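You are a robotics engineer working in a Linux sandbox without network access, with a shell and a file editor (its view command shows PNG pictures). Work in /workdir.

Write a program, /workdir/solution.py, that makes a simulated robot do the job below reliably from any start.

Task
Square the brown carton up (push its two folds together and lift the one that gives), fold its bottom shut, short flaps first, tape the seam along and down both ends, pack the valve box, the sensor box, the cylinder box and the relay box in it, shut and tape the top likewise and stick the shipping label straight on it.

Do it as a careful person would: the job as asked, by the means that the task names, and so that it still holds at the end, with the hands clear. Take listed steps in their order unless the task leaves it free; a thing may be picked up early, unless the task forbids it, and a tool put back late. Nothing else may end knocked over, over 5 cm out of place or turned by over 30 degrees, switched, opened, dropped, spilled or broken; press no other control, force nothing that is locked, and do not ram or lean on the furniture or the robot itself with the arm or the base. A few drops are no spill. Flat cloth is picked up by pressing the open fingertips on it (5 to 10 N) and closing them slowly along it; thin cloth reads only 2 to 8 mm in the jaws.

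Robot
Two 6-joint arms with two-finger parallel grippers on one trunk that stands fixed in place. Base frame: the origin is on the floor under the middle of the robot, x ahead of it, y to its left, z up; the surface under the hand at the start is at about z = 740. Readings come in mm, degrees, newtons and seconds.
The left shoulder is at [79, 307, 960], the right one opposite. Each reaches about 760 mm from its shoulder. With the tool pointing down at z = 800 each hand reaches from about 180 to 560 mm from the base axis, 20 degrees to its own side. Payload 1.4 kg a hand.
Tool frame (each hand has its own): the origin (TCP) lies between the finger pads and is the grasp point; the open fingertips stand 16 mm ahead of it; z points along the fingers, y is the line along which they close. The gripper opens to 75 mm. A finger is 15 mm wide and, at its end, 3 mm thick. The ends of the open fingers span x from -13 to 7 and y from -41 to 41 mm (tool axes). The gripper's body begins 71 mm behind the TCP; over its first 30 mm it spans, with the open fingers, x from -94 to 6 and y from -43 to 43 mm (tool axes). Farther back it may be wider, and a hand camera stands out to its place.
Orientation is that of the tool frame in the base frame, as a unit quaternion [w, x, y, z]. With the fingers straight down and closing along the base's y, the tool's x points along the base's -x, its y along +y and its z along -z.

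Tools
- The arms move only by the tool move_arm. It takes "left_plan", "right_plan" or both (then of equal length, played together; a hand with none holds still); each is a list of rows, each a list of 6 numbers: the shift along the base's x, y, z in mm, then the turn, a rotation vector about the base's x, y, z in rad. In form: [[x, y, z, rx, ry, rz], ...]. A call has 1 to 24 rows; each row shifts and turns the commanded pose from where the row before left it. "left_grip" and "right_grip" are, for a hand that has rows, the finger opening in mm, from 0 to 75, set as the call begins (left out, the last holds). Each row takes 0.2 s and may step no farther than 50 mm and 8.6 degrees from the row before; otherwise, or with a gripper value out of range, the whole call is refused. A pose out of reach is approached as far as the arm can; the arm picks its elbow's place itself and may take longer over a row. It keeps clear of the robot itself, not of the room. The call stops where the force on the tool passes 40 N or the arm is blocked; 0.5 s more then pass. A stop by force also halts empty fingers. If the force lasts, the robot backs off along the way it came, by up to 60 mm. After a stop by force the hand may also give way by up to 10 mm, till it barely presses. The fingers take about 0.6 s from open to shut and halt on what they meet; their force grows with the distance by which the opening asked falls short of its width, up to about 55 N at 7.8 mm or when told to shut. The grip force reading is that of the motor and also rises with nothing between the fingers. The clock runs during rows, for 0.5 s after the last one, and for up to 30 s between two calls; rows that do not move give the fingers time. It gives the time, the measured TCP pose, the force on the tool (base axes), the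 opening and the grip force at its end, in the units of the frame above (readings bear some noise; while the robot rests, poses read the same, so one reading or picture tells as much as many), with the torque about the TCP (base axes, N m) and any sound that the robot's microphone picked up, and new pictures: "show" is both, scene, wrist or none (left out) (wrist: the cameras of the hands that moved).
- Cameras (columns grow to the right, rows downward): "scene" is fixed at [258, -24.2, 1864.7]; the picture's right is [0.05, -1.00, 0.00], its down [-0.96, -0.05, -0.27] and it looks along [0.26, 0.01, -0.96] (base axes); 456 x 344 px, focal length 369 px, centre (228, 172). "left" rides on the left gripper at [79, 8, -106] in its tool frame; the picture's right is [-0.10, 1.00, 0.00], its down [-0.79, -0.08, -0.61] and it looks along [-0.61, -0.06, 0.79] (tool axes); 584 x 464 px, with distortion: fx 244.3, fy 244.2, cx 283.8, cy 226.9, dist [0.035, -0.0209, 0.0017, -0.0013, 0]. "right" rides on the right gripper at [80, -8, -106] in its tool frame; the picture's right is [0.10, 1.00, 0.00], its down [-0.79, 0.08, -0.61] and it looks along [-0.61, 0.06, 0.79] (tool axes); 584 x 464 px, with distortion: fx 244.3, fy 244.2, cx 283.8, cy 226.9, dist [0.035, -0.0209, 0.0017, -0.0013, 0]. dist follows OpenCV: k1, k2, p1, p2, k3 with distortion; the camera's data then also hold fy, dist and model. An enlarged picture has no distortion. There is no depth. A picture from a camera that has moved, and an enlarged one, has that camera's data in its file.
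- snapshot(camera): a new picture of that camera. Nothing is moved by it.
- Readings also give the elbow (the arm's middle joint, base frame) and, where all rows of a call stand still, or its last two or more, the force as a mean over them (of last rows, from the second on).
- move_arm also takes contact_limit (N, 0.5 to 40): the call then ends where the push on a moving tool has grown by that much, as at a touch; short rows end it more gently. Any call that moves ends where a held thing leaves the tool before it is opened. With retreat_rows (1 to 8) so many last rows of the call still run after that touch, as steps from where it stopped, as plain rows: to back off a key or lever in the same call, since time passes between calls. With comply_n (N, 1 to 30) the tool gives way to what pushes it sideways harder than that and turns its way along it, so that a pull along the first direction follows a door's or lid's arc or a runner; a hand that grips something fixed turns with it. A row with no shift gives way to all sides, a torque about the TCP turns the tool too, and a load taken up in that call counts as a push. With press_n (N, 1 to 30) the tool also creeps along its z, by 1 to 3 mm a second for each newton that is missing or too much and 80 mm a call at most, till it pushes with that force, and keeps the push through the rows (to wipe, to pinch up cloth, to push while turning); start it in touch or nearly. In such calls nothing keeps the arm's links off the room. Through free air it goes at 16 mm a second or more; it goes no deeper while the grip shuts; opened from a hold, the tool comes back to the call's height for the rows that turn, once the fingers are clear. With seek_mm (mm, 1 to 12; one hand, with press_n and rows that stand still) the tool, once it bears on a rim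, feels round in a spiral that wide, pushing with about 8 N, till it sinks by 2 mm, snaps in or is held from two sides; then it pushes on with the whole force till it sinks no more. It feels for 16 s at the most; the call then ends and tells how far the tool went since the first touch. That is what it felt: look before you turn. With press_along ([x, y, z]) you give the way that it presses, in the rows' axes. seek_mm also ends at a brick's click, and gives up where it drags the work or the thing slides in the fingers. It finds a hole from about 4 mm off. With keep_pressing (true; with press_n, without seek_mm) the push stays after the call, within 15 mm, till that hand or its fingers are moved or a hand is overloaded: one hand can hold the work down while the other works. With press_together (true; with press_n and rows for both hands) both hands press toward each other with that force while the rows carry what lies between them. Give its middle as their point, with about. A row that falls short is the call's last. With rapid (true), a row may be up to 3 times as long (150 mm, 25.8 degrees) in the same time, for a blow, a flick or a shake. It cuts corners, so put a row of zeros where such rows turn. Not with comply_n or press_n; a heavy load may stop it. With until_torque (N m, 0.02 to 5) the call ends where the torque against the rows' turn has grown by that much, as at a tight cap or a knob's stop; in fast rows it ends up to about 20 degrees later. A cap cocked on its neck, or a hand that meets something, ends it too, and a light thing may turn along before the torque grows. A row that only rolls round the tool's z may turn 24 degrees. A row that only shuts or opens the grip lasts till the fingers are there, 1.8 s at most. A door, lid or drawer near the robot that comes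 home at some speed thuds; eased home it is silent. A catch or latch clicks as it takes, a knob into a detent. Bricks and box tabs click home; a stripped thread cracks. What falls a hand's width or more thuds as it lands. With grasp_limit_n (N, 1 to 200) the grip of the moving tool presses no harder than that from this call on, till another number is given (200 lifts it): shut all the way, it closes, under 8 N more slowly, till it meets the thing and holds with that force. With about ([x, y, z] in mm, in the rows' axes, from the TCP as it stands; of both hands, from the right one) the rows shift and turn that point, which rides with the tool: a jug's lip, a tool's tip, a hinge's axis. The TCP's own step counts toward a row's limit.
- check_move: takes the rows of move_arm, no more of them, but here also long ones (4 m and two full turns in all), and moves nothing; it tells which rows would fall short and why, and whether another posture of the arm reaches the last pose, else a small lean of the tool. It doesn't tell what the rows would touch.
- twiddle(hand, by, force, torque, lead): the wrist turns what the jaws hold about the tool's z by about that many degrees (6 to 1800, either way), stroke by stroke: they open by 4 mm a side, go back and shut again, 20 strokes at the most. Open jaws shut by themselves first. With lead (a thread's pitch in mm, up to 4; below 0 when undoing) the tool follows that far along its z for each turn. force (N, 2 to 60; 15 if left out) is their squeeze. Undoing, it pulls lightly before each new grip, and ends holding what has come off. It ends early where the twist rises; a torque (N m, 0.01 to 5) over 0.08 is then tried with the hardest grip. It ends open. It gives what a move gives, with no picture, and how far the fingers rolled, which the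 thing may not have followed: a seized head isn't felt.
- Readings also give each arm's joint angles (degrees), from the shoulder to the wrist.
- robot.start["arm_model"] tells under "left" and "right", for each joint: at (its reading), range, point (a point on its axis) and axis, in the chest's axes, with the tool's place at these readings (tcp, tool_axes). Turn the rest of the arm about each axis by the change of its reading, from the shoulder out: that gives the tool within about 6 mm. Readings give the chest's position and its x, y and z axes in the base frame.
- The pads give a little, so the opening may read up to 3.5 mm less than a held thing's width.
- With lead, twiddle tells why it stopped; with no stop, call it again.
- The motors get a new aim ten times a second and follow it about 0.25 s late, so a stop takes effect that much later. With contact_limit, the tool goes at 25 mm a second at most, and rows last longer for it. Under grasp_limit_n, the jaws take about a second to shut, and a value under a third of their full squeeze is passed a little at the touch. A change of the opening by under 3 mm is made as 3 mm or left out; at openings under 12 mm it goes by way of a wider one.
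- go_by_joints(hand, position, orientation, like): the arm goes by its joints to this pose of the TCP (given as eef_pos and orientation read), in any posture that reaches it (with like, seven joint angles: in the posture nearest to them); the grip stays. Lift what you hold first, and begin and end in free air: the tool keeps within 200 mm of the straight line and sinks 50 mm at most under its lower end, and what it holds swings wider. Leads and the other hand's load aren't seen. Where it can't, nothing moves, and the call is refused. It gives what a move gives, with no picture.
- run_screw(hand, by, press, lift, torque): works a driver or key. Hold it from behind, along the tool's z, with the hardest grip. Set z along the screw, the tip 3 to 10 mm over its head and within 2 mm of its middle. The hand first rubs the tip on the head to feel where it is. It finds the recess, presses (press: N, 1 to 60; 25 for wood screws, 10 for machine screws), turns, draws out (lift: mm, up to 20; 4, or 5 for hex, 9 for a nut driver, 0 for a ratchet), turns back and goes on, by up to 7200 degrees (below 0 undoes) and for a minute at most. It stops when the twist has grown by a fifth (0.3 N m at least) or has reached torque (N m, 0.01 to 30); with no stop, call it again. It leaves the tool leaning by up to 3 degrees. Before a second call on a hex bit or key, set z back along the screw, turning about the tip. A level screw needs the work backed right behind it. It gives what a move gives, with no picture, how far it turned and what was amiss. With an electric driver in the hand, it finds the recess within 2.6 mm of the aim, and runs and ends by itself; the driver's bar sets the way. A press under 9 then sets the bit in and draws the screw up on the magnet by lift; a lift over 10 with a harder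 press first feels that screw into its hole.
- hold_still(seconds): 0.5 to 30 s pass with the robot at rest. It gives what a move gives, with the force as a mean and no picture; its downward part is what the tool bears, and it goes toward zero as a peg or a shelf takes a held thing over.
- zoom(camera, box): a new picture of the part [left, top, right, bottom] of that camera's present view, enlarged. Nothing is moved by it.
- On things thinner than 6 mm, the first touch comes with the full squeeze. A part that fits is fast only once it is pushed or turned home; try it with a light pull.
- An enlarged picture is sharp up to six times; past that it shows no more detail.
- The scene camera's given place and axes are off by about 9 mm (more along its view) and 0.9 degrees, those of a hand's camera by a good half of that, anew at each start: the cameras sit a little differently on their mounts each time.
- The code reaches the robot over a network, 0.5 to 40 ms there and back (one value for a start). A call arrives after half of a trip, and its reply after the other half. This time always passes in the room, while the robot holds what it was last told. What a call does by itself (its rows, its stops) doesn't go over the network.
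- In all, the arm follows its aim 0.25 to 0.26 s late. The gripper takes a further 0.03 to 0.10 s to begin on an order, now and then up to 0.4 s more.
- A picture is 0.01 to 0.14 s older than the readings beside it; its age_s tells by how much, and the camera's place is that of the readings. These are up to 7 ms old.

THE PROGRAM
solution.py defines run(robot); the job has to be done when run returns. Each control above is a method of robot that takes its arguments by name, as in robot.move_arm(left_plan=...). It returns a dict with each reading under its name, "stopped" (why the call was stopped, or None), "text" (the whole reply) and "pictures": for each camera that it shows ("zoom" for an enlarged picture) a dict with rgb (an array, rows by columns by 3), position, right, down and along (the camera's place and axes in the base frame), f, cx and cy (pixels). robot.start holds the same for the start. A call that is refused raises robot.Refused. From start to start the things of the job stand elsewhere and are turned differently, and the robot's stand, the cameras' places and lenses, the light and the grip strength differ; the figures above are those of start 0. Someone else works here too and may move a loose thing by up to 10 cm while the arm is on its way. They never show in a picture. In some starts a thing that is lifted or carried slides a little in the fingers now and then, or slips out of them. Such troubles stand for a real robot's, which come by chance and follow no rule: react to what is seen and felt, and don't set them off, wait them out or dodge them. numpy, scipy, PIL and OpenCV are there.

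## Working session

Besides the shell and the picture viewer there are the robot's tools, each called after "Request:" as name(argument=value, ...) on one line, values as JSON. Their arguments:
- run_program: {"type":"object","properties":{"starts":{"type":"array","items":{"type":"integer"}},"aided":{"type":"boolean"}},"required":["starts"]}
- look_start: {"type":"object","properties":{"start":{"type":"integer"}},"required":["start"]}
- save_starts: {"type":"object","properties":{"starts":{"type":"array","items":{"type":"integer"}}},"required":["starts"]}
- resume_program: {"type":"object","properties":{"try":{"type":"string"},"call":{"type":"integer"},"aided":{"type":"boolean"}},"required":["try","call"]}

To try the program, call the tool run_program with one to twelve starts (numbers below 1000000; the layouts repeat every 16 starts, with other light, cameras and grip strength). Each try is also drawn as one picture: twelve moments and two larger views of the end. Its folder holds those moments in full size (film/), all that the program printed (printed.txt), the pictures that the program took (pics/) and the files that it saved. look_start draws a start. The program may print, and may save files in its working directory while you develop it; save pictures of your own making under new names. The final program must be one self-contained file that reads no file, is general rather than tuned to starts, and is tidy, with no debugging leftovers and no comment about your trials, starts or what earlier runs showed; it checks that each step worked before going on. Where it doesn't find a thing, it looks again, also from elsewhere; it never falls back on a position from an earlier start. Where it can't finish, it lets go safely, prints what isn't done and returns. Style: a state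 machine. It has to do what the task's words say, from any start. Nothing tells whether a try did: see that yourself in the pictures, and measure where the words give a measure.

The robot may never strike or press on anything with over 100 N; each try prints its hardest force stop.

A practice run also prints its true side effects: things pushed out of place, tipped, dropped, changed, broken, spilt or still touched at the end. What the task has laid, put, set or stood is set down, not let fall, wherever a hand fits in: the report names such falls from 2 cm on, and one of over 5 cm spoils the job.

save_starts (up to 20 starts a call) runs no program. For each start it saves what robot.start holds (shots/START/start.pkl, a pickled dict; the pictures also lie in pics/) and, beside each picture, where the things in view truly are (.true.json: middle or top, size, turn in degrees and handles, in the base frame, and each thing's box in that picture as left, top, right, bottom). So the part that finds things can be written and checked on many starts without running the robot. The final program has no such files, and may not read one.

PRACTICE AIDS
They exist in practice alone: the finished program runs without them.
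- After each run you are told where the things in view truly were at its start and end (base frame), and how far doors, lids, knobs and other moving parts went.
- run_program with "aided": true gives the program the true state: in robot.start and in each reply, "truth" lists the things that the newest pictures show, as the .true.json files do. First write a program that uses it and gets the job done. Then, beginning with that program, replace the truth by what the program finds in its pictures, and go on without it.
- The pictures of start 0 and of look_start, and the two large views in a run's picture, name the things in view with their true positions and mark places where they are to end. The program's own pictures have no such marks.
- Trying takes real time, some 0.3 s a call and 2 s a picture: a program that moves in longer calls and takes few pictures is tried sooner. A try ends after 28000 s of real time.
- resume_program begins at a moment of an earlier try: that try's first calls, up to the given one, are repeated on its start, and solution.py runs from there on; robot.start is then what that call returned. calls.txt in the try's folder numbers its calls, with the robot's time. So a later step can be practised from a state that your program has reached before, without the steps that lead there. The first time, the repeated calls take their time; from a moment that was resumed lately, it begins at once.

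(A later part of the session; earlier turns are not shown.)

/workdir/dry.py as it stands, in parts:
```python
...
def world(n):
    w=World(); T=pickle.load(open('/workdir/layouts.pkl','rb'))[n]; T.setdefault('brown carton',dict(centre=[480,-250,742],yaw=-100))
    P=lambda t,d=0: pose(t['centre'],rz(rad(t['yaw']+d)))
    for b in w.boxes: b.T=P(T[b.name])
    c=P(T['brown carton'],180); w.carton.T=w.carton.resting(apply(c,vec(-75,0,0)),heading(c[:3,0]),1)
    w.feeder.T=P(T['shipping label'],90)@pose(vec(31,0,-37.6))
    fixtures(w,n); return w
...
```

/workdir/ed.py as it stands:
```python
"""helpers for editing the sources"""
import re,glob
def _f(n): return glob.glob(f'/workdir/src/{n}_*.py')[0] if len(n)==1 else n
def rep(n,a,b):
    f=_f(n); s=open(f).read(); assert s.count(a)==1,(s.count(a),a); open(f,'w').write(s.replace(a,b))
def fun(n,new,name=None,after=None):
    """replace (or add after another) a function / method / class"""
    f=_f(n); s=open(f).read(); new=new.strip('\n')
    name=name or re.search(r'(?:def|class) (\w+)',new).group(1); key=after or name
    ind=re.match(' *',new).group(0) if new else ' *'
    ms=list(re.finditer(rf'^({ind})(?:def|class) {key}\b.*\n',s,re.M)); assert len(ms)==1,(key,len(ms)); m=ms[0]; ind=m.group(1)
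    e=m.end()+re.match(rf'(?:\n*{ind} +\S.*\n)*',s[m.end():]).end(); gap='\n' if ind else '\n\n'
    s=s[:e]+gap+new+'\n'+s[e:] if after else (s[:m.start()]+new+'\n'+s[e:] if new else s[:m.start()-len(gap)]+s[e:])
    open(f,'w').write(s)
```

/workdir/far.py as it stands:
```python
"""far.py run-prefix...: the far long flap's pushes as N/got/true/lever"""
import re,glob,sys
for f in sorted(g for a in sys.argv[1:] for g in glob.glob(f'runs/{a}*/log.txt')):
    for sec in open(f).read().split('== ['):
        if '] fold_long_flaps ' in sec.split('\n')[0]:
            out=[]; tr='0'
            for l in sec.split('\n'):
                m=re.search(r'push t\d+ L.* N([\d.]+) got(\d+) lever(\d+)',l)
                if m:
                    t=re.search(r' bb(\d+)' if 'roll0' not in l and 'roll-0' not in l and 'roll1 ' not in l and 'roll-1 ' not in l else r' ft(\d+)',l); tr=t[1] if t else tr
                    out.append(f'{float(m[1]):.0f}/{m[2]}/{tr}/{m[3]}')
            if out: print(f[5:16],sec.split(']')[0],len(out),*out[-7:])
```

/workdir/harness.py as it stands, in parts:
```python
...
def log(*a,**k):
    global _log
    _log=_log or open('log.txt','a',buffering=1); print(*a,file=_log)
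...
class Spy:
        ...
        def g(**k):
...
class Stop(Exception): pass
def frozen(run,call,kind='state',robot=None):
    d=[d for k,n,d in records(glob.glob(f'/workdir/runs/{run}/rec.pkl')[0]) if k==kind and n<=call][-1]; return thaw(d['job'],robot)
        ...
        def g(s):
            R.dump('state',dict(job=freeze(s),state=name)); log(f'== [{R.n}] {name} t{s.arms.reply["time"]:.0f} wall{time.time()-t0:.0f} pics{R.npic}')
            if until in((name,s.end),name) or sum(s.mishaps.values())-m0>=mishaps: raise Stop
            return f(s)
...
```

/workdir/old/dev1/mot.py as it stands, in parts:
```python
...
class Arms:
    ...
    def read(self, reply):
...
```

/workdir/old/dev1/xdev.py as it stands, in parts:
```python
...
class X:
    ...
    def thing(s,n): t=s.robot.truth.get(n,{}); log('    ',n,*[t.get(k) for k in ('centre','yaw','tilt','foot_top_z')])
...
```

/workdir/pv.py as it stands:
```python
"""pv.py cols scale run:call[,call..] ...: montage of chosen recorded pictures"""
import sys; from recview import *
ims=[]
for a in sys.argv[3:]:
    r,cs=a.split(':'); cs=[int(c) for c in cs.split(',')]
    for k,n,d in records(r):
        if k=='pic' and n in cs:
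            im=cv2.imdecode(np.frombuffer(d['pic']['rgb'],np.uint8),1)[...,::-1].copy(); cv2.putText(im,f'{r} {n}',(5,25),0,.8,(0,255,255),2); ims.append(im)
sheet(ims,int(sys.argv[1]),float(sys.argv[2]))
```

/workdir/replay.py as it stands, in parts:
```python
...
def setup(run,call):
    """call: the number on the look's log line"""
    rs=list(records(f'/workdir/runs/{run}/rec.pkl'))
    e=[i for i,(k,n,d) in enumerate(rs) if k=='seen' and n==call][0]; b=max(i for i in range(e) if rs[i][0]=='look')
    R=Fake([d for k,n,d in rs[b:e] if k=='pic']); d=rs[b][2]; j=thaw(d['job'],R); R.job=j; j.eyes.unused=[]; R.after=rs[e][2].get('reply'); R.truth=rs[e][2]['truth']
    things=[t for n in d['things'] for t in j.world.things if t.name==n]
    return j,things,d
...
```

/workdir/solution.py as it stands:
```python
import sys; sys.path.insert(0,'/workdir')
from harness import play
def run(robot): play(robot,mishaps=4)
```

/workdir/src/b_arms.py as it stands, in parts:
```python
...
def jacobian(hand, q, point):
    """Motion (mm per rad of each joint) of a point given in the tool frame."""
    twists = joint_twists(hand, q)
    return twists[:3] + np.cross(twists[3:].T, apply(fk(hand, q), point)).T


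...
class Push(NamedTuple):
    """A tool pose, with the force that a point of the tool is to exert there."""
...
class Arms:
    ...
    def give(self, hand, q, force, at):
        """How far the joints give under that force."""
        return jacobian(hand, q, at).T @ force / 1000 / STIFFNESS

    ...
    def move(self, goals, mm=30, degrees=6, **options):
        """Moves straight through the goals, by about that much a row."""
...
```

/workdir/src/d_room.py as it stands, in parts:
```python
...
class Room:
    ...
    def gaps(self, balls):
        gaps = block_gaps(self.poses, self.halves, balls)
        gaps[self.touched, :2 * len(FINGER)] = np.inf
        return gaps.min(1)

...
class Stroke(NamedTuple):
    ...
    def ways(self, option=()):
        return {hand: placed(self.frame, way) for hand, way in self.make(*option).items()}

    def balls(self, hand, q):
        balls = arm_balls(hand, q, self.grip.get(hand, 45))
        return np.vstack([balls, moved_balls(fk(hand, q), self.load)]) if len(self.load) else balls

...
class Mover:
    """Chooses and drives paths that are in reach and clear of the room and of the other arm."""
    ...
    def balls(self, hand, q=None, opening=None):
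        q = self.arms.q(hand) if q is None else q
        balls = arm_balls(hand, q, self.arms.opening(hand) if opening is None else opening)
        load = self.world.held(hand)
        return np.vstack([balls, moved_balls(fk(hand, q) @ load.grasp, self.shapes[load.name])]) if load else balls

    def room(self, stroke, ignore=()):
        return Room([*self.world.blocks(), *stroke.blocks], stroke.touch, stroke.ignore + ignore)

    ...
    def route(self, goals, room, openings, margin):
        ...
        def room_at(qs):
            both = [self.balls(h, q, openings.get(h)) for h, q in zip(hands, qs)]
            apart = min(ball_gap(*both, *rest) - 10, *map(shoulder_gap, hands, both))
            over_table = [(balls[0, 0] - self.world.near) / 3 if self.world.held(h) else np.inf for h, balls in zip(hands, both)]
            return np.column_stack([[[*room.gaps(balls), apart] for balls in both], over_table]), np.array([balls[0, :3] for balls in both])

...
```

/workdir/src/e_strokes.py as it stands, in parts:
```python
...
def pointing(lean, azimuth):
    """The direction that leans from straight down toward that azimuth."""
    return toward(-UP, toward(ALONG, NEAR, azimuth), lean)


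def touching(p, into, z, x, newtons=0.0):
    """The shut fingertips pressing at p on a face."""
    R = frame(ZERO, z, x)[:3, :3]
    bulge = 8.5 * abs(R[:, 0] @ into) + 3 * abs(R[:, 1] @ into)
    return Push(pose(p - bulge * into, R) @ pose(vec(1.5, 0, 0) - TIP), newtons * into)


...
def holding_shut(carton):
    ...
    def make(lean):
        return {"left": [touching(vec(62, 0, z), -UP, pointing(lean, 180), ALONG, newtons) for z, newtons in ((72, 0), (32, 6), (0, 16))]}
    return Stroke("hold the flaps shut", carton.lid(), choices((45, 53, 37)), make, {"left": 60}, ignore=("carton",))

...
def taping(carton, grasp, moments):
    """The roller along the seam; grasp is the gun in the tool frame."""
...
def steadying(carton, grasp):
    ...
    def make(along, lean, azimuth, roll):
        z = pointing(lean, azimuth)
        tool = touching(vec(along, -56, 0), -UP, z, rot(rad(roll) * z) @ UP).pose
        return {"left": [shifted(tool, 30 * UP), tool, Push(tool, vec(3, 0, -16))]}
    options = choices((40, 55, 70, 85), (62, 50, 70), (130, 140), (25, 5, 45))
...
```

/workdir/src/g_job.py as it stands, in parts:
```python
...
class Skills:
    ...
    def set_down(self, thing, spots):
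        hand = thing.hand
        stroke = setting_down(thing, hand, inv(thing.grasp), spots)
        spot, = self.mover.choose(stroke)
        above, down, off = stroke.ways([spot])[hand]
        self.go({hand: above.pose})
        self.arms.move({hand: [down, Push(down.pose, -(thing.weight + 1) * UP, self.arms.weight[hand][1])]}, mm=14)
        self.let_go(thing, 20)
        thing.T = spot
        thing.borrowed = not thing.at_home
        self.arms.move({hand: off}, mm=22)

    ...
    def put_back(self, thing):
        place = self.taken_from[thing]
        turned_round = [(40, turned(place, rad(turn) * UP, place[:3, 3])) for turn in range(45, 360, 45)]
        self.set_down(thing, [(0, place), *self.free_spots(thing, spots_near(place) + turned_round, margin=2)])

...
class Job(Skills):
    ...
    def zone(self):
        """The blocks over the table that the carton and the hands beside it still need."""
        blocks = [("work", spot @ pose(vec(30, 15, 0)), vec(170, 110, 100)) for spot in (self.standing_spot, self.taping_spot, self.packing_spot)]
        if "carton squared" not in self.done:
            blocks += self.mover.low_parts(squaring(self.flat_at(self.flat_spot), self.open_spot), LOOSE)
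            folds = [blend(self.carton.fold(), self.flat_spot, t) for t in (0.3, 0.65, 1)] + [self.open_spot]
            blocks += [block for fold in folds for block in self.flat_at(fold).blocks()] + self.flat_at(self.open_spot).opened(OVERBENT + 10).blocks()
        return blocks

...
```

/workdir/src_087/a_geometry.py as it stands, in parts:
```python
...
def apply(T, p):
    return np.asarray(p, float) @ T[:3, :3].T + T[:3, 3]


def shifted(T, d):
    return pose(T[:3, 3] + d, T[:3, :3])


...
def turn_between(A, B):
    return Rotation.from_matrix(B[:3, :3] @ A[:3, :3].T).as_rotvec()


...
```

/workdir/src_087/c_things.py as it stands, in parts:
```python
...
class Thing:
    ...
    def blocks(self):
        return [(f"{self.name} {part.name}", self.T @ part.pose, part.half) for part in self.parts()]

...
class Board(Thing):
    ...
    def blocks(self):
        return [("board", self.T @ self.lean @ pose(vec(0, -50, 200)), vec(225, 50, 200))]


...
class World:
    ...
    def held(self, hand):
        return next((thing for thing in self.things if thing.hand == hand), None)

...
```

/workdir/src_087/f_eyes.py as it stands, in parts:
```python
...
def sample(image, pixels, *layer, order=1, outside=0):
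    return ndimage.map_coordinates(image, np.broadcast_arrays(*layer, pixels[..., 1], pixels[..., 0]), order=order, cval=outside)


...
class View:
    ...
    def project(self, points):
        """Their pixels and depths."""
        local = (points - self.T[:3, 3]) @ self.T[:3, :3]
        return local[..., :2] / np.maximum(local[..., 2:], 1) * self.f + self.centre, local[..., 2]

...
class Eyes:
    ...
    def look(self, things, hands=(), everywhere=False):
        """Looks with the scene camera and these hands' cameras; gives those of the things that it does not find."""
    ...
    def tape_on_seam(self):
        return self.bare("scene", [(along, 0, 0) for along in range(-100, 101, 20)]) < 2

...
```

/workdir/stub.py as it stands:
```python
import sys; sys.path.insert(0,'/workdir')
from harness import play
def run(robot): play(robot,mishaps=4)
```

```bash
cd /workdir && ./lg 090_start23 159 213 | cut -c1-170 | grep -v "move_arm: heard"; ./py pv.py 3 0.9 090_start23:206,207,211,212,213
```

```text
 [159] take t231 R lag[-1 0 1] F[0 0 -1] g21.8 roller goal[-375 171 -105] true[-377 168 -105] 
== [159] tape t231 wall236 pics32
 [160] approach t234 L lag[1 2 1] F[0 0 0] g0.0 | (473,-134,866) y132 roll-180 sq87 lb100 rb96 fb46 bb48
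 [161] approach t235 L lag[0 5 -1] F[0 1 0] g59.9 
 [164] look l cpu0.6 carton (472,-134,867) y133 roll180 sq87 lb90 rb97 fb44 bb47 rt2 err [-0.8 0 0.5] [0 -0.1 0.6] 439/500;
 [165] hold_flaps_shut t238 L lag[8 -5 13] F[0 0 -5] g60.1 | (472,-134,866) y132 roll180 sq87 lb100 rb96 fb65 bb67 rt2
 [166] hold_flaps_shut t239 L lag[10 -9 8] F[2 -2 -18] g29.7 | (471,-135,866) y132 roll180 sq87 lb100 rb96 fb91 bb90 rt2
 [169] tape t249 R lag[0 0 4] F[0 0 0] g21.8 roller goal[-151 0 -58] true[-154 2 -62] 
 reconsider tape gun 0.78 same 
 [173] look lr cpu7.0 carton (470,-134,866) y133 roll180 sq87 lb90 rb97 fb91 bb89 rt2 err [-0.8 1 0] [-0.1 -0.1 0.9] 414/435; tape gun (616,-296,992) y126 err [0.6 1.6 0.
 [174] tape t258 R lag[2 -1 7] F[0 0 0] g21.8 roller goal[-151 0 -58] true[-151 -1 -64] | (471,-135,866) y132 roll-180 sq87 lb100 rb96 fb91 bb90 rt2
 [175] tape t262 R lag[4 -1 2] F[0 1 -8] g21.8 roller goal[-93 0 13] true[-91 0 12] 
 [176] tape t264 R lag[-6 8 2] F[1 1 -9] g21.8 roller goal[-70 0 13] true[-83 1 12] 
 [177] tape t265 R lag[-6 9 2] F[0 1 -8] g21.8 roller goal[-35 -1 13] true[-50 2 11] 
 [178] tape t266 R lag[-7 10 2] F[0 1 -7] g21.8 roller goal[-8 -2 13] true[-23 0 12] 
 [179] tape t268 L lag[0 -1 2] F[-1 1 1] g30.1 | (472,-135,866) y132 roll-180 sq87 lb100 rb96 fb91 bb90 rt2
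 [180] tape t271 L lag[1 1 1] F[0 0 0] g30.1 | (472,-135,866) y132 roll180 sq87 lb100 rb96 fb91 bb90 rt2
 [181] tape t275 R lag[2 5 6] F[-2 0 -5] g21.8 roller goal[25 0 13] true[20 7 12] | (472,-134,866) y132 roll-180 sq87 lb100 rb96 fb91 bb90 rt2
 [184] look r cpu0.5 carton (472,-135,867) y133 roll-180 sq87 lb90 rb97 fb91 bb89 rt3 err [-0.1 -0.3 0.5] [0 -0.1 0.9] 259/276; tape gun (395,-58,1051) y-49 err [0.4 -2.3
 [185] approach t279 L lag[1 1 0] F[-1 1 0] g30.1 | (472,-134,866) y132 roll180 sq87 lb100 rb96 fb90 bb90 rt3
 refuted feeder 55/113
 search feeder 0.30 None
 [188] look l cpu0.9 carton (471,-135,867) y132 roll-180 sq87 lb90 rb97 fb91 bb89 rt3 err [-0.9 -0.9 0.7] [0 0.2 0.5] 346/371;
 [189] tape t283 L lag[2 -4 -2] F[-1 0 -15] g29.4 | (471,-135,866) y132 roll180 sq87 lb100 rb96 fb90 bb90 rt3
 [190] tape t284 R lag[1 9 3] F[-1 1 -6] g21.8 roller goal[32 0 13] true[24 5 13] | (472,-135,866) y132 roll180 sq87 lb100 rb96 fb90 bb90 rt3
 [191] tape t285 R lag[1 11 3] F[-2 1 -6] g21.8 roller goal[64 -5 13] true[53 3 13] 
 [192] tape t286 R lag[-1 10 2] F[-1 1 -6] g21.8 roller goal[95 -7 13] true[83 -2 13] 
 [193] tape t287 R lag[1 8 2] F[0 0 -7] g21.8 roller goal[111 -7 13] true[104 -1 12] 
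 [194] tape t289 R lag[0 -2 3] F[0 0 0] g21.8 roller goal[133 0 -5] true[134 -4 -8] 
 [195] tape t292 R lag[-2 12 -1] F[3 -4 0] g21.8 roller goal[126 0 -66] true[125 0 -66] | (477,-135,866) y135 roll180 sq87 lb100 rb96 fb90 bb90 rt3
 [196] tape t295 R lag[0 1 2] F[-2 -1 1] g21.8 roller goal[171 0 -50] true[173 -5 -54] 
 [197] tape t297 L lag[3 -3 5] F[1 -2 -1] g30.1 | (477,-136,866) y135 roll180 sq87 lb100 rb96 fb90 bb90 rt3
 [198] tape t300 L lag[2 4 0] F[0 1 -4] g30.1 
 [199] tape t301 R lag[-1 -1 3] F[-2 -1 2] g21.8 roller goal[196 0 45] true[202 -11 39] | (477,-136,866) y135 roll-180 sq87 lb100 rb96 fb90 bb90 rt3
== [199] check_tape t301 wall330 pics41
 [202] set_down t315 R lag[1 0 -1] F[0 0 0] g21.8 roller goal[-372 170 -105] true[-357 195 -109] | (477,-136,866) y136 roll-180 sq87 lb90 rb96 fb91 bb89 rt3
 [203] set_down t316 R lag[2 3 -3] F[1 0 -6] g21.8 roller goal[-372 170 -152] true[-359 196 -149] | (477,-136,866) y136 roll-180 sq87 lb90 rb97 fb91 bb89 rt3
 [204] let_go t317 R lag[2 2 -1] F[1 0 -1] g41.9 
 [205] set_down t318 R lag[0 2 2] F[0 0 0] g41.9 | (477,-136,866) y136 roll-180 sq87 lb90 rb96 fb91 bb89 rt3
 [206] park t321 R lag[-1 -2 3] F[0 0 0] g41.9 | ?
 [207] look cpu0.3 carton (477,-136,867) y136 roll-180 sq87 lb90 rb97 fb91 bb89 rt3 err ? 335/347;
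 tape scene 19,17,16,13,12,9,7,5,4,1,0
 [208] check_tape t324 L lag[3 -1 -3] F[1 0 1] g30.1 R lag[-2 2 -1] F[0 0 0] g41.9 | (477,-136,866) y135 roll-180 sq87 lb100 rb96 fb90 bb90 rt3
 [209] check_tape t326 L lag[2 1 -3] F[1 0 0] g75.0 R lag[-1 3 -1] F[0 0 -1] g74.8 
 search carton 0.41 (480,-130,867) y141 roll180 sq87 lb90 rb97 fb91 bb89 rt3
 reconsider carton 0.81 (477,-136,867) y136 roll-180 sq87 lb90 rb97 fb91 bb89 rt3 -> (477,-136,867) y136 roll180 sq87 lb90 rb97 fb91 bb89 rt3 
 [213] look lr cpu11.0 carton (477,-135,867) y136 roll180 sq87 lb90 rb97 fb91 bb89 err [-0.4 1 0.4] [0.2 0 0.5] 235/291;
== [213] fetch_gun t327 wall370 pics45
```

View /workdir/v/a.png

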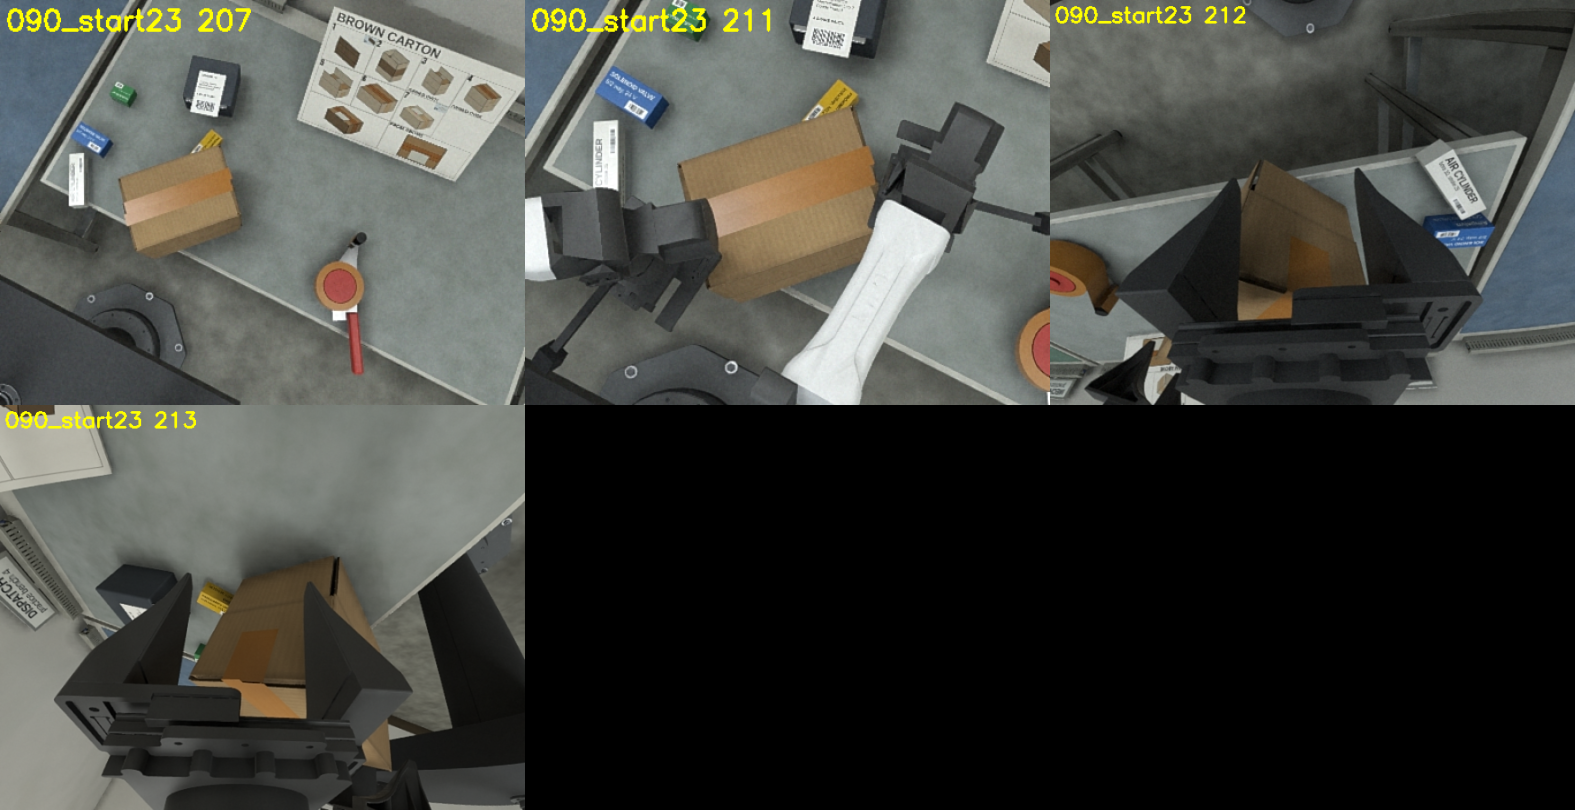

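```bash
cd /workdir && cat > e1.py <<'EOF'
from ed import *
fun('f','''
    def bare(self, camera, points):
        """How many of these points on the tape's way show in the camera's last picture, neither redder nor glossier than the card beside them."""
        view = self.latest[camera]
        hidden = view.hidden(self.arms.offset)

        def mean(channel, acrosses):
            pixels = view.project(apply(self.world.carton.lid(), np.array(points)[:, None] + np.outer(acrosses, NEAR)))[0]
            return np.ma.masked_invalid(sample(np.where(hidden, np.nan, np.log(view.rgb[..., channel] + 0.01)), pixels, outside=np.nan)).mean(1)
        red, green = (mean(k, [*range(-17, -6, 2), *range(7, 18, 2)]) - mean(k, [*range(-42, -31, 2), *range(32, 43, 2)]) for k in (0, 1))
        self.score = np.ma.concatenate([red - green, red])
        return ((red - green < 0.04) & (red < 0.15)).filled(False).sum()
''')
EOF
./py e1.py; cat > t2.py <<'EOF'
from replay import *
import re
from multiprocessing import Pool
def one(a):
    j,things,d=setup(*a[:2]); j.eyes.look(things,d['hands'],*d['a'],**d['k']); ok=j.eyes.tape_on_seam()
    return f'{a[0]} {a[2]} {ok} '+','.join(f'{x:.0f}' for x in (100*j.eyes.score).filled(-1)[11:])
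jobs=[]
for f in sorted(glob.glob('runs/090*/log.txt')):
    s=open(f).read(); r=f.split('/')[1]
    jobs+=[(r,int(n),'taped') for n in re.findall(r'\[(\d+)\] look  ?cpu.*\n +tape scene',s)[:1]]
    jobs+=[(r,int(n),'bare') for n in re.findall(r'\[(\d+)\] look lr cpu\S+ carton.*tape gun',s)[:1]]
with Pool(2) as p: print(*p.map(one,jobs),sep='\n')
EOF
./py t2.py;  W=200 ./ctx 090_start31 5 9; echo;  W=200 ./ctx 090_start19 6 3 2
```

```text
090_start16 taped True 8,5,7,6,6,8,6,7,7,8,11
090_start16 bare False 0,-1,1,1,2,3,-2,50,-1,-1,-1
090_start17 taped True 7,6,7,8,9,11,12,15,16,17,21
090_start17 bare False 2,-0,-2,2,1,-1,-1,-1,-1,-1,-1
090_start18 taped True 7,4,5,7,4,7,7,6,5,6,8
090_start18 bare False -0,-1,-1,0,1,2,5,-1,-1,-1,-1
090_start19 taped True 6,3,3,5,4,5,4,3,4,4,5
090_start19 bare False 1,-2,-1,1,2,3,2,-1,-1,-1,-1
090_start20 taped True 4,3,3,4,3,6,5,5,6,5,9
090_start20 bare False 1,-0,-1,-1,-1,-1,-1,-1,-1,-1,-1
090_start21 taped True 5,2,3,4,5,4,4,3,5,3,7
090_start21 bare False -1,-3,-2,0,2,4,1,-1,-1,-1,-1
090_start23 taped True 7,4,7,9,7,13,15,17,20,22,27
090_start23 bare False 2,-1,-1,-0,2,4,-1,-5,-8,-1,-1
090_start24 taped True 6,5,4,5,5,8,8,9,10,8,13
090_start24 bare False -1,-2,-0,0,1,2,-1,-1,-1,-1,-1
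090_start27 taped True 3,2,3,4,3,5,4,5,5,4,8
090_start27 bare False 1,-2,-1,1,1,-2,-6,-7,-1,-1,-1
090_start31 taped True 5,4,4,6,5,7,7,7,8,8,11
090_start31 bare False 1,-0,-1,0,2,3,-1,-1,-1,-1,-1
 [195] tape t298 L lag[1 1 0] F[0 0 1] g30.4 
 [196] tape t300 R lag[0 1 2] F[0 0 0] g21.8 roller goal[196 0 45] true[199 -10 42] 
== [196] check_tape t300 wall300 pics41
 [197] !move_arm: stopped in row 24 (right hand): the arm was blocked; the commanded pose is now the measured one
 [197] set_down t307 R lag[0 0 0] F[-1 0 -5] g21.8 roller goal[-133 -222 179] true[-141 -221 180] | (434,-151,866) y129 roll-180 sq87 lb98 rb97 fb90 bb90
!! check_tape: the arm was stopped (stopped in row 24 (right hand): the arm was blocked; the commanded pose is now the measured one)
 [198] !move_arm: stopped in row 2 (right hand): the arm was blocked; the commanded pose is now the measured one
 [198] back_off t308 L lag[0 0 0] F[0 0 0] g30.4 R lag[0 0 0] F[-1 0 -4] g21.8 roller goal[-136 -221 170] true[-144 -220 170] 
!! check_tape: the arm was stopped (stopped in row 2 (right hand): the arm was blocked; the commanded pose is now the measured one)
 [199] back_off t309 L lag[0 0 0] F[0 0 0] g30.4 R lag[-7 -1 -32] F[-4 0 -4] g21.8 roller goal[-136 -221 170] true[-151 -235 219] 
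 [205] look lr cpu0.8 carton (434,-154,867) y130 roll180 sq86 lb99 rb94 fb90 bb90 err [0 -3.3 0.7] [0.1 -0.2 1] 371/385;
 [206] park t313 L lag[1 1 1] F[0 0 0] g30.4 
 reconsider tape gun 0.76 same 
 [209] look r cpu4.3 tape gun (614,-243,1137) y54 err [2.8 -3.8 2.3] [0.3 0 0.2] 171/224;
 [211] set_down t326 R lag[2 1 -2] F[1 0 -1] g21.8 roller goal[-481 97 -105] true[-482 96 -108] | (434,-151,866) y129 roll180 sq87 lb99 rb97 fb90 bb90

 [211] tape t327 R lag[0 2 1] F[0 0 0] g21.8 roller goal[196 0 45] true[196 -1 40] | (427,-160,866) y132 roll180 sq87 lb99 rb97 fb90 bb90
== [211] check_tape t327 wall361 pics50
 [214] set_down t343 R lag[4 -1 4] F[1 0 -1] g21.8 roller goal[-335 110 -105] true[-333 113 -116] | (427,-160,866) y132 roll-180 sq87 lb99 rb97 fb90 bb90
 [215] set_down t345 R lag[3 -1 -3] F[1 0 -6] g21.8 roller goal[-335 110 -152] true[-337 113 -150] 
 [216] !move_arm: stopped in row 2 (right hand): the force on the tool passed its limit at 40 N (the readings are from after the stop); the commanded pose is now the measured one
 [216] let_go t345 R lag[0 0 0] F[0 0 0] g41.8 
!! check_tape: the arm was stopped (stopped in row 2 (right hand): the force on the tool passed its limit at 40 N (the readings are from after the stop); the commanded pose is now the measured one)
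 [217] back_off t346 L lag[0 0 0] F[0 0 0] g29.9 R lag[0 0 1] F[0 0 0] g41.8 
 [219] back_off t348 R lag[0 0 2] F[-1 0 1] g41.8 
 [224] look lr cpu0.8 carton (420,-159,867) y131 roll-180 sq87 lb99 rb94 fb91 bb88 err [-7.1 0.6 0.6] [0 0 -0.3] 296/318;
```

```bash
cd /workdir && cat > e1.py <<'EOF'
from ed import *
rep('g','''        self.arms.move({hand: [down, Push(down.pose, -(thing.weight + 1) * UP, self.arms.weight[hand][1])]}, mm=14)
''','''        newtons, at = self.arms.weight[hand]
        self.arms.move({hand: [down, Push(down.pose, -(newtons + 1) * UP, at)]}, mm=14)
        self.arms.move({hand: Push(self.arms.now(hand), -newtons * UP, at)})
''')
rep('e','''        return {"left": [touching(vec(62, 0, z), -UP, pointing(lean, 180), ALONG, newtons) for z, newtons in ((72, 0), (32, 6), (0, 16))]}
''','''        return {"left": [Push(touching(vec(62, 0, z), -UP, pointing(lean, 180), ALONG).pose, force)
                         for z, force in ((72, ZERO), (32, -6 * UP), (0, vec(-3.5, 0, -15.5)))]}
''')
rep('e','''        return {"left": [shifted(tool, 30 * UP), tool, Push(tool, vec(3, 0, -16))]}''','''        return {"left": [shifted(tool, 30 * UP), tool, Push(tool, vec(2.5, 0, -14.3))]}''')
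EOF
./py e1.py; cat > t1.py <<'EOF'
from harness import *
j=frozen('090_start31',205,'look'); A=j.arms; print(deg(A.q('right')),A.now('right').round(2)); 
for n,T,h in j.world.blocks():
    if not n.startswith('carton'): print(n,T[:3,3].round(),h)
j=frozen('090_start31',196,'state'); A=j.arms; print(deg(A.q('right')))
class R: 
    Refused=KeyError
    def move_arm(s,**k): raise Stop
A.robot=R()
dr=Mover.drive
def d2(s,hands,way,grip):
    for w in way: print(hands,deg(w).round(),fk('right',w[-1])[:3,3].round())
    raise Stop
Mover.drive=d2
try: j.put_back(j.gun)
except Stop: pass
EOF
./py t1.py; ./py pv.py 3 0.8 090_start31:203,204,205
```

```text
[  8.9   4.   92.1   6.5 122.5  63.9] [[   0.2    0.4    0.9  595.7]
 [   0.8    0.4   -0.4 -281.6]
 [  -0.5    0.8   -0.2 1188.6]
 [   0.     0.     0.     1. ]]
table [700.   0. 640.] [ 520. 1500.  100.]
chest [  0.   0. 680.] [155. 450. 200.]
mast [ -45.    0. 1200.] [ 45.  45. 320.]
board [ 780. -237.  920.] [225.  50. 200.]
feeder label [605.  64. 814.] [52.  32.   0.2]
feeder body [639.  67. 777.] [55.  60.  37.4]
valve box  [312. 119. 757.] [42.5 22.5 18. ]
sensor box  [358. 217. 754.] [40. 18. 14.]
cylinder box top [447. 144. 772.] [62.5 17.   0.2]
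cylinder box sides [447. 144. 756.] [62.5 17.  16. ]
relay box  [653. 273. 757.] [25. 20. 17.]
[ 86.5  -0.2 102.9   6.4 145.7 -25.1]
('right',) [[ 86.  -0. 103.   6. 145. -25.]] [ 251.   87. 1145.]
('right',) [[-27.   4.  87.  -3. 111. 109.]] [ 542. -562. 1301.]
('right',) [[-50.  57.  65.  55.  76. 106.]] [ 466. -642.  805.]
```

View /workdir/v/a.png

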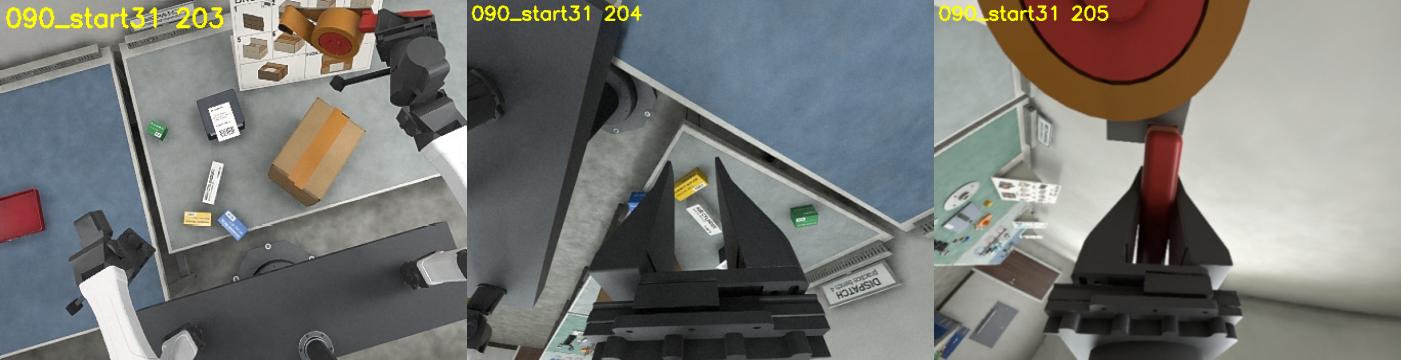

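```bash
cd /workdir && cat > t1.py <<'EOF'
from harness import *
def sag(A,q):
    n,at=A.weight['right']; dq=A.give('right',q,n*UP,at); a,b=fk('right',q),fk('right',q+dq); return f'{norm(a[:3,3]-b[:3,3]):.0f}/{deg(norm(turn_between(a,b))):.0f}'
j=frozen('090_start31',205,'look'); A=j.arms; print(sag(A,A.q('right')),A.weight)
class R: 
    Refused=KeyError
def d2(s,hands,way,grip):
    if 'right' not in hands: return
    print(' way',*['|'+' '.join(sag(s.arms,(a+t*(b-a))[-1]) for t in (0,.25,.5,.75)) for a,b in zip(way,way[1:])]); raise Stop
Mover.drive=d2
for r in (31,16,17,18,19,20,21,23,24,27):
    j=at(f'090_start{r}','check_tape'); j.arms.robot=R()
    print(r,*[sag(j.arms,ik('right',g.pose)[0]) for g in taping(j.carton,j.gun.grasp,[UP_AND_OVER[0],OVER_THE_EDGE[-1],AWAY[-1],OFF[0]]).ways()['right']],end='')
    try: j.put_back(j.gun)
    except Stop: pass
EOF
./py t1.py; grep -h "arm was blocked;" runs/*/log.txt | grep -v '^!!' | wc -l
```

```text
53/11 {'left': (0.0, array([0., 0., 0.])), 'right': (4.2, array([ 77.9, -17. ,  14.7]))}
31 31/7 18/2 22/4 21/3 way |21/3 32/6 48/10 59/12 |62/11 60/11 50/9 37/6
16 30/6 19/3 22/4 21/3 way |21/3 24/4 29/5 34/6 |40/7 46/8 42/7 36/6
17 32/7 19/3 24/4 22/3 way |22/3 26/4 29/5 30/6 |30/6 29/6 28/5 28/5
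18 31/6 19/3 24/4 22/3 way |22/3 21/3 20/3 20/3 |21/3 20/3 20/3 23/4
19 30/6 17/2 22/4 20/3 way |20/3 19/3 17/2 15/2 |13/3 15/3 16/3 18/4 |22/4 23/4 23/5 22/5
20 30/6 18/3 23/4 21/3 way |21/3 28/5 28/5 22/5 |21/4 24/5 25/5 25/5
21 31/6 19/3 24/4 21/3 way |21/3 21/3 21/3 21/3 |21/3 29/5 40/7 46/8 |45/7 42/7 37/7 31/6
23 35/7 24/3 29/5 26/4 way |26/4 31/6 29/6 28/5 |29/6 29/6 28/5 26/5
24 33/7 24/4 29/5 25/4 way |25/4 25/4 24/4 24/4 |24/5 29/6 31/7 29/7 |26/6 27/5 27/5 29/5
27 32/6 19/3 24/4 22/3 way |22/3 25/4 28/4 32/5 |36/6 41/7 33/6 25/5 |25/6 26/6 27/6 26/5
10
```

```bash
cd /workdir && cat > e1.py <<'EOF'
from ed import *
fun('b','''
    def sag(self, hand, q):
        """How far (mm) its load draws the hand from where it is told to be; at about 50 the robot takes the arm for blocked."""
        newtons, at = self.weight[hand]
        return norm(jacobian(hand, q, ZERO) @ self.give(hand, q, newtons * UP, at))
''',after='give')
rep('d','''            over_table = [(balls[0, 0] - self.world.near) / 3 if self.world.held(h) else np.inf for h, balls in zip(hands, both)]
            return np.column_stack([[[*room.gaps(balls), apart] for balls in both], over_table]),''','''            leeway = [self.leeway(h, q, balls) for h, q, balls in zip(hands, qs, both)]
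            return np.column_stack([[[*room.gaps(balls), apart] for balls in both], leeway]),''')
fun('d','''
    def leeway(self, hand, q, balls):
        """How well (like mm of room) a load stays over the table, and near enough to be borne."""
        return ((balls[0, 0] - self.world.near) / 3, 4 * (45 - self.arms.sag(hand, q))) if self.world.held(hand) else (np.inf, np.inf)
''',after='low_parts')
EOF
./py e1.py; sed -i 's/j.arms.robot=R()/j.arms.robot=R()/' t1.py; ./py t1.py; cp stub.py solution.py; (timeout 500 ./py dry.py 2>&1 | tail -20 | cut -c1-200 | awk '{print $1,$(NF-8),$(NF-7),$(NF-1),$NF}' | tr '\n' ';'); W=200 ./ctx 090_start24 22 1
```

```text
53/11 {'left': (0.0, array([0., 0., 0.])), 'right': (4.2, array([ 77.9, -17. ,  14.7]))}
31 31/7 18/2 22/4 21/3 way |21/3 23/4 26/5 28/5 |29/6 29/6 22/4 23/4 |27/5 27/5 27/5 27/5
16 30/6 19/3 22/4 21/3 way |21/3 23/4 25/5 27/6 |28/6 30/6 32/6 34/6
17 32/7 19/3 24/4 22/3 way |22/3 26/4 29/5 30/6 |30/6 29/6 28/5 28/5
18 31/6 19/3 24/4 22/3 way |22/3 21/3 20/3 20/3 |21/3 20/3 20/3 23/4
19 30/6 17/2 22/4 20/3 way |20/3 19/3 17/2 15/2 |13/3 15/3 16/3 18/4 |22/4 23/4 23/5 22/5
20 30/6 18/3 23/4 21/3 way |21/3 28/5 28/5 22/5 |21/4 24/5 25/5 25/5
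21 31/6 19/3 24/4 21/3 way |21/3 22/3 21/3 19/3 |17/3 13/3 14/3 20/4 |26/6 26/6 26/5 25/5
23 35/7 24/3 29/5 26/4 way |26/4 31/5 30/6 23/5 |17/4 20/4 22/4 23/5
24 33/7 24/4 29/5 25/4 way |25/4 28/5 31/6 33/7 |35/7 34/7 32/6 31/5
27 32/6 19/3 24/4 22/3 way |22/3 20/3 19/3 19/3 |19/4 19/4 20/4 22/4
1 sim 631 21 check_label;0 sim 673 22 check_label;2 sim 597 23 check_label;3 sim 597 23 check_label;5 sim 607 18 check_label;4 sim 642 26 check_label;6 sim 619 19 check_label;7 sim 673 32 check_label;8 sim 645 23 check_label;9 sim 626 21 check_label;10 sim 681 25 check_label;11 sim 633 34 check_label;12 sim 622 39 check_label;13 sim 621 22 check_label;14 sim 594 19 check_label;15 sim 648 26 check_label; [143] push t215 L lag[0 2 12] F[-2 -2 0] g0.0 R lag[-1 0 1] F[3 2 -1] g0.0 N3.5 got17 lever60 | (445,-159,867) y131 roll180 sq88 lb98 rb100 fb6 bb7
 [144] push t216 L lag[-7 -6 7] F[-3 -3 -1] g0.0 R lag[2 1 2] F[3 2 -1] g0.0 N3.4 got23 lever60 | (443,-160,867) y130 roll180 sq89 lb98 rb100 fb6 bb11
 [145] push t216 L lag[-8 -6 5] F[-3 -4 -3] g0.0 R lag[2 2 3] F[3 3 -1] g0.0 N4.6 got25 lever61 | (441,-162,866) y129 roll-180 sq90 lb98 rb100 fb8 bb13
 [146] push t217 L lag[-8 -7 3] F[-4 -5 -4] g0.0 R lag[3 3 2] F[4 4 -2] g0.0 N5.8 got28 lever61 | (441,-163,866) y129 roll-180 sq90 lb98 rb100 fb9 bb14
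 [147] push t218 L lag[-7 -5 3] F[-5 -5 -4] g0.0 R lag[2 2 3] F[5 4 -1] g0.0 N7.2 got32 lever61 | (441,-163,866) y129 roll-180 sq90 lb98 rb100 fb11 bb19
 [148] push t219 L lag[-4 -3 3] F[-5 -4 -4] g0.0 R lag[3 2 3] F[5 4 -2] g0.0 N8.2 got40 lever62 | (441,-163,866) y129 roll-180 sq90 lb98 rb100 fb11 bb29
 [149] push t220 L lag[-3 -2 5] F[-5 -3 -5] g0.0 R lag[3 2 3] F[4 3 -1] g0.0 N9.2 got49 lever59 | (441,-163,866) y129 roll-180 sq90 lb98 rb100 fb11 bb41
 [150] push t220 L lag[-5 -6 5] F[-3 -4 -7] g0.0 R lag[3 3 3] F[2 2 -1] g0.0 N9.8 got57 lever54 | (441,-163,866) y129 roll-180 sq90 lb98 rb100 fb10 bb51
 [151] push t221 L lag[-9 -10 5] F[-4 -3 -7] g0.0 R lag[4 4 3] F[2 2 -1] g0.0 N10.6 got63 lever47 | (441,-163,866) y129 roll-180 sq90 lb98 rb100 fb10 bb56
 [152] push t222 L lag[-14 -11 2] F[-3 -3 -8] g0.0 R lag[5 5 3] F[1 2 -1] g0.0 N11.7 got64 lever43 | (441,-163,866) y129 roll-180 sq90 lb98 rb100 fb9 bb58
 [153] push t223 L lag[-16 -14 3] F[-4 -3 -9] g0.0 R lag[6 5 4] F[1 2 -1] g0.0 N12.5 got65 lever39 | (441,-163,866) y129 roll-180 sq90 lb98 rb100 fb9 bb59
 [154] push t223 L lag[-17 -14 2] F[-3 -4 -9] g0.0 R lag[6 5 4] F[1 2 -1] g0.0 N12.5 got65 lever38 
 [155] push t224 L lag[-17 -14 2] F[-3 -4 -9] g0.0 R lag[6 5 4] F[1 2 -1] g0.0 N12.5 got65 lever38 
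 [156] push t225 L lag[-17 -14 2] F[-3 -4 -9] g0.0 R lag[6 5 4] F[1 2 -1] g0.0 N12.5 got65 lever38 
 [157] push t226 L lag[-17 -14 2] F[-3 -4 -9] g0.0 R lag[6 5 4] F[1 2 -1] g0.0 N12.5 got65 lever38 
 [158] push t226 L lag[-17 -14 2] F[-3 -4 -9] g0.0 R lag[6 5 4] F[1 2 -1] g0.0 N12.5 got65 lever38 
 [159] push t227 L lag[-17 -14 2] F[-3 -4 -9] g0.0 R lag[6 5 4] F[1 2 -1] g0.0 N12.5 got65 lever38 
 [160] push t228 L lag[-17 -14 2] F[-3 -4 -9] g0.0 R lag[6 5 4] F[1 2 -1] g0.0 N12.5 got65 lever38 | (441,-163,866) y129 roll-180 sq90 lb98 rb100 fb9 bb60
 [161] push t229 L lag[-16 -14 3] F[-3 -4 -9] g0.0 R lag[6 5 4] F[1 2 -1] g0.0 N12.5 got66 lever39 
 [162] push t229 L lag[-16 -14 2] F[-3 -3 -9] g0.0 R lag[6 5 4] F[2 2 -1] g0.0 N12.5 got67 lever38 | (441,-163,866) y129 roll-180 sq90 lb98 rb100 fb9 bb62
 [163] fold t230 L lag[-13 -2 -10] F[-2 0 0] g0.0 R lag[5 3 3] F[1 1 -1] g0.0 | (441,-163,866) y129 roll180 sq90 lb98 rb100 fb5 bb41
 [164] fold t232 L lag[-7 -4 -1] F[0 -1 0] g0.0 R lag[-1 2 2] F[0 0 0] g0.0 | (436,-164,866) y129 roll180 sq90 lb98 rb99 bb33
!! fold_long_flaps: a flap did not fold
 [165] back_off t233 L lag[-3 -1 -1] F[1 -1 0] g0.0 R lag[0 1 1] F[0 0 0] g0.0 
```

```bash
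cd /workdir && ./py far.py 090 | cut -c10-; cat > t1.py <<'EOF'
import re,glob,collections
D=collections.defaultdict(list)
for f in sorted(glob.glob('runs/090*/log.txt')):
    for sec in open(f).read().split('== ['):
        st=sec.split(' ')[1] if ' ' in sec else ''
        for h in 'LR':
            v=[int(x) for x in re.findall(rf'push t\d+ {h}.* lever(\d+)',sec)]
            if v: D[st,h].append(f'{min(v)}-{max(v)}')
for k,v in D.items(): print(k,*v)
EOF
./py t1.py
```

```text
16 127 12 8/48/42/65 8/56/52/55 9/60/56/50 10/64/63/48 12/80/80/58 12/91/91/57 12/91/91/57
16 520 10 6/23/16/59 8/33/26/59 8/46/41/59 8/63/60/55 8/75/70/49 9/86/84/45 9/94/91/45
17 115 11 7/31/18/61 8/43/34/62 9/52/47/60 10/65/62/58 10/81/82/57 10/90/91/58 10/91/91/59
17 444 9 5/19/14/60 6/23/17/60 8/31/26/60 8/54/53/72 8/74/75/69 7/86/87/60 8/90/91/58
18 103 11 7/31/19/58 8/39/30/59 9/49/45/59 10/58/55/56 10/72/74/53 11/89/91/61 11/90/91/60
18 431 12 8/46/43/65 8/57/55/60 9/65/63/57 10/72/72/53 11/85/85/51 11/90/90/54 11/91/90/55
19 109 11 7/33/23/63 8/44/37/64 9/58/53/60 9/66/62/53 10/77/78/53 10/90/90/56 10/90/90/57
19 461 11 8/29/21/62 9/44/38/63 9/54/52/62 9/64/60/55 10/75/74/50 10/89/90/47 11/90/90/48
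20 118 12 9/37/26/60 10/50/44/60 10/56/51/52 11/64/62/49 12/84/85/61 11/90/91/60 12/91/91/60
20 449 11 8/33/27/62 8/47/43/63 8/57/53/56 9/63/59/52 10/73/72/49 11/90/90/55 10/91/90/55
21 104 11 7/29/17/61 9/38/26/62 9/53/47/64 9/63/60/55 10/76/76/60 10/89/91/57 11/91/91/58
21 431 11 8/28/19/58 9/44/37/60 9/47/42/58 10/57/55/58 11/73/72/54 11/90/90/51 10/90/90/47
23 106 11 7/32/21/61 8/45/36/62 9/51/44/60 10/63/60/58 10/80/80/63 10/90/91/58 10/90/91/57
24 135 20 12/65/59/38 12/65/59/38 12/65/59/38 12/65/59/38 12/65/60/38 12/66/60/39 12/67/62/38
24 188 11 5/56/57/58 6/60/60/56 7/65/65/54 8/72/71/51 9/82/82/50 10/90/90/55 10/91/90/55
27 127 11 7/33/21/62 8/44/37/61 9/54/50/60 9/66/64/58 10/77/78/57 10/89/91/58 11/91/91/58
27 438 11 7/31/23/62 8/43/36/63 9/54/50/62 9/67/66/61 10/83/84/55 10/89/91/52 10/91/91/52
31 115 11 7/33/23/64 8/44/37/63 9/53/48/61 9/63/60/56 10/78/76/54 10/91/91/57 10/91/91/58
31 465 12 8/47/41/61 8/53/47/57 10/62/57/54 10/71/65/51 11/77/74/50 12/92/90/53 12/92/90/53
('fold_short_flaps', 'L') 51-65 53-64 49-67 52-65 51-66 50-65 48-67 54-64 51-68 52-65 53-67 54-64 49-65 52-68 52-65 53-65 52-66 53-64 51-66 52-66
('fold_short_flaps', 'R') 51-68 57-67 54-65 57-67 54-65 55-67 56-67 55-67 51-68 58-68 55-66 55-64 56-68 56-70 54-66 56-68 54-65 58-67 56-66 57-64
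('fold_long_flaps', 'L') 48-65 45-60 57-62 58-72 53-61 51-66 53-64 47-63 49-61 49-63 55-64 47-60 57-63 38-62 50-66 57-62 52-63 54-64 50-61
('fold_long_flaps', 'R') 54-68 54-62 53-67 59-66 52-67 57-63 54-66 57-63 52-67 57-64 56-67 56-62 51-67 54-64 53-68 59-65 53-65 57-63
```

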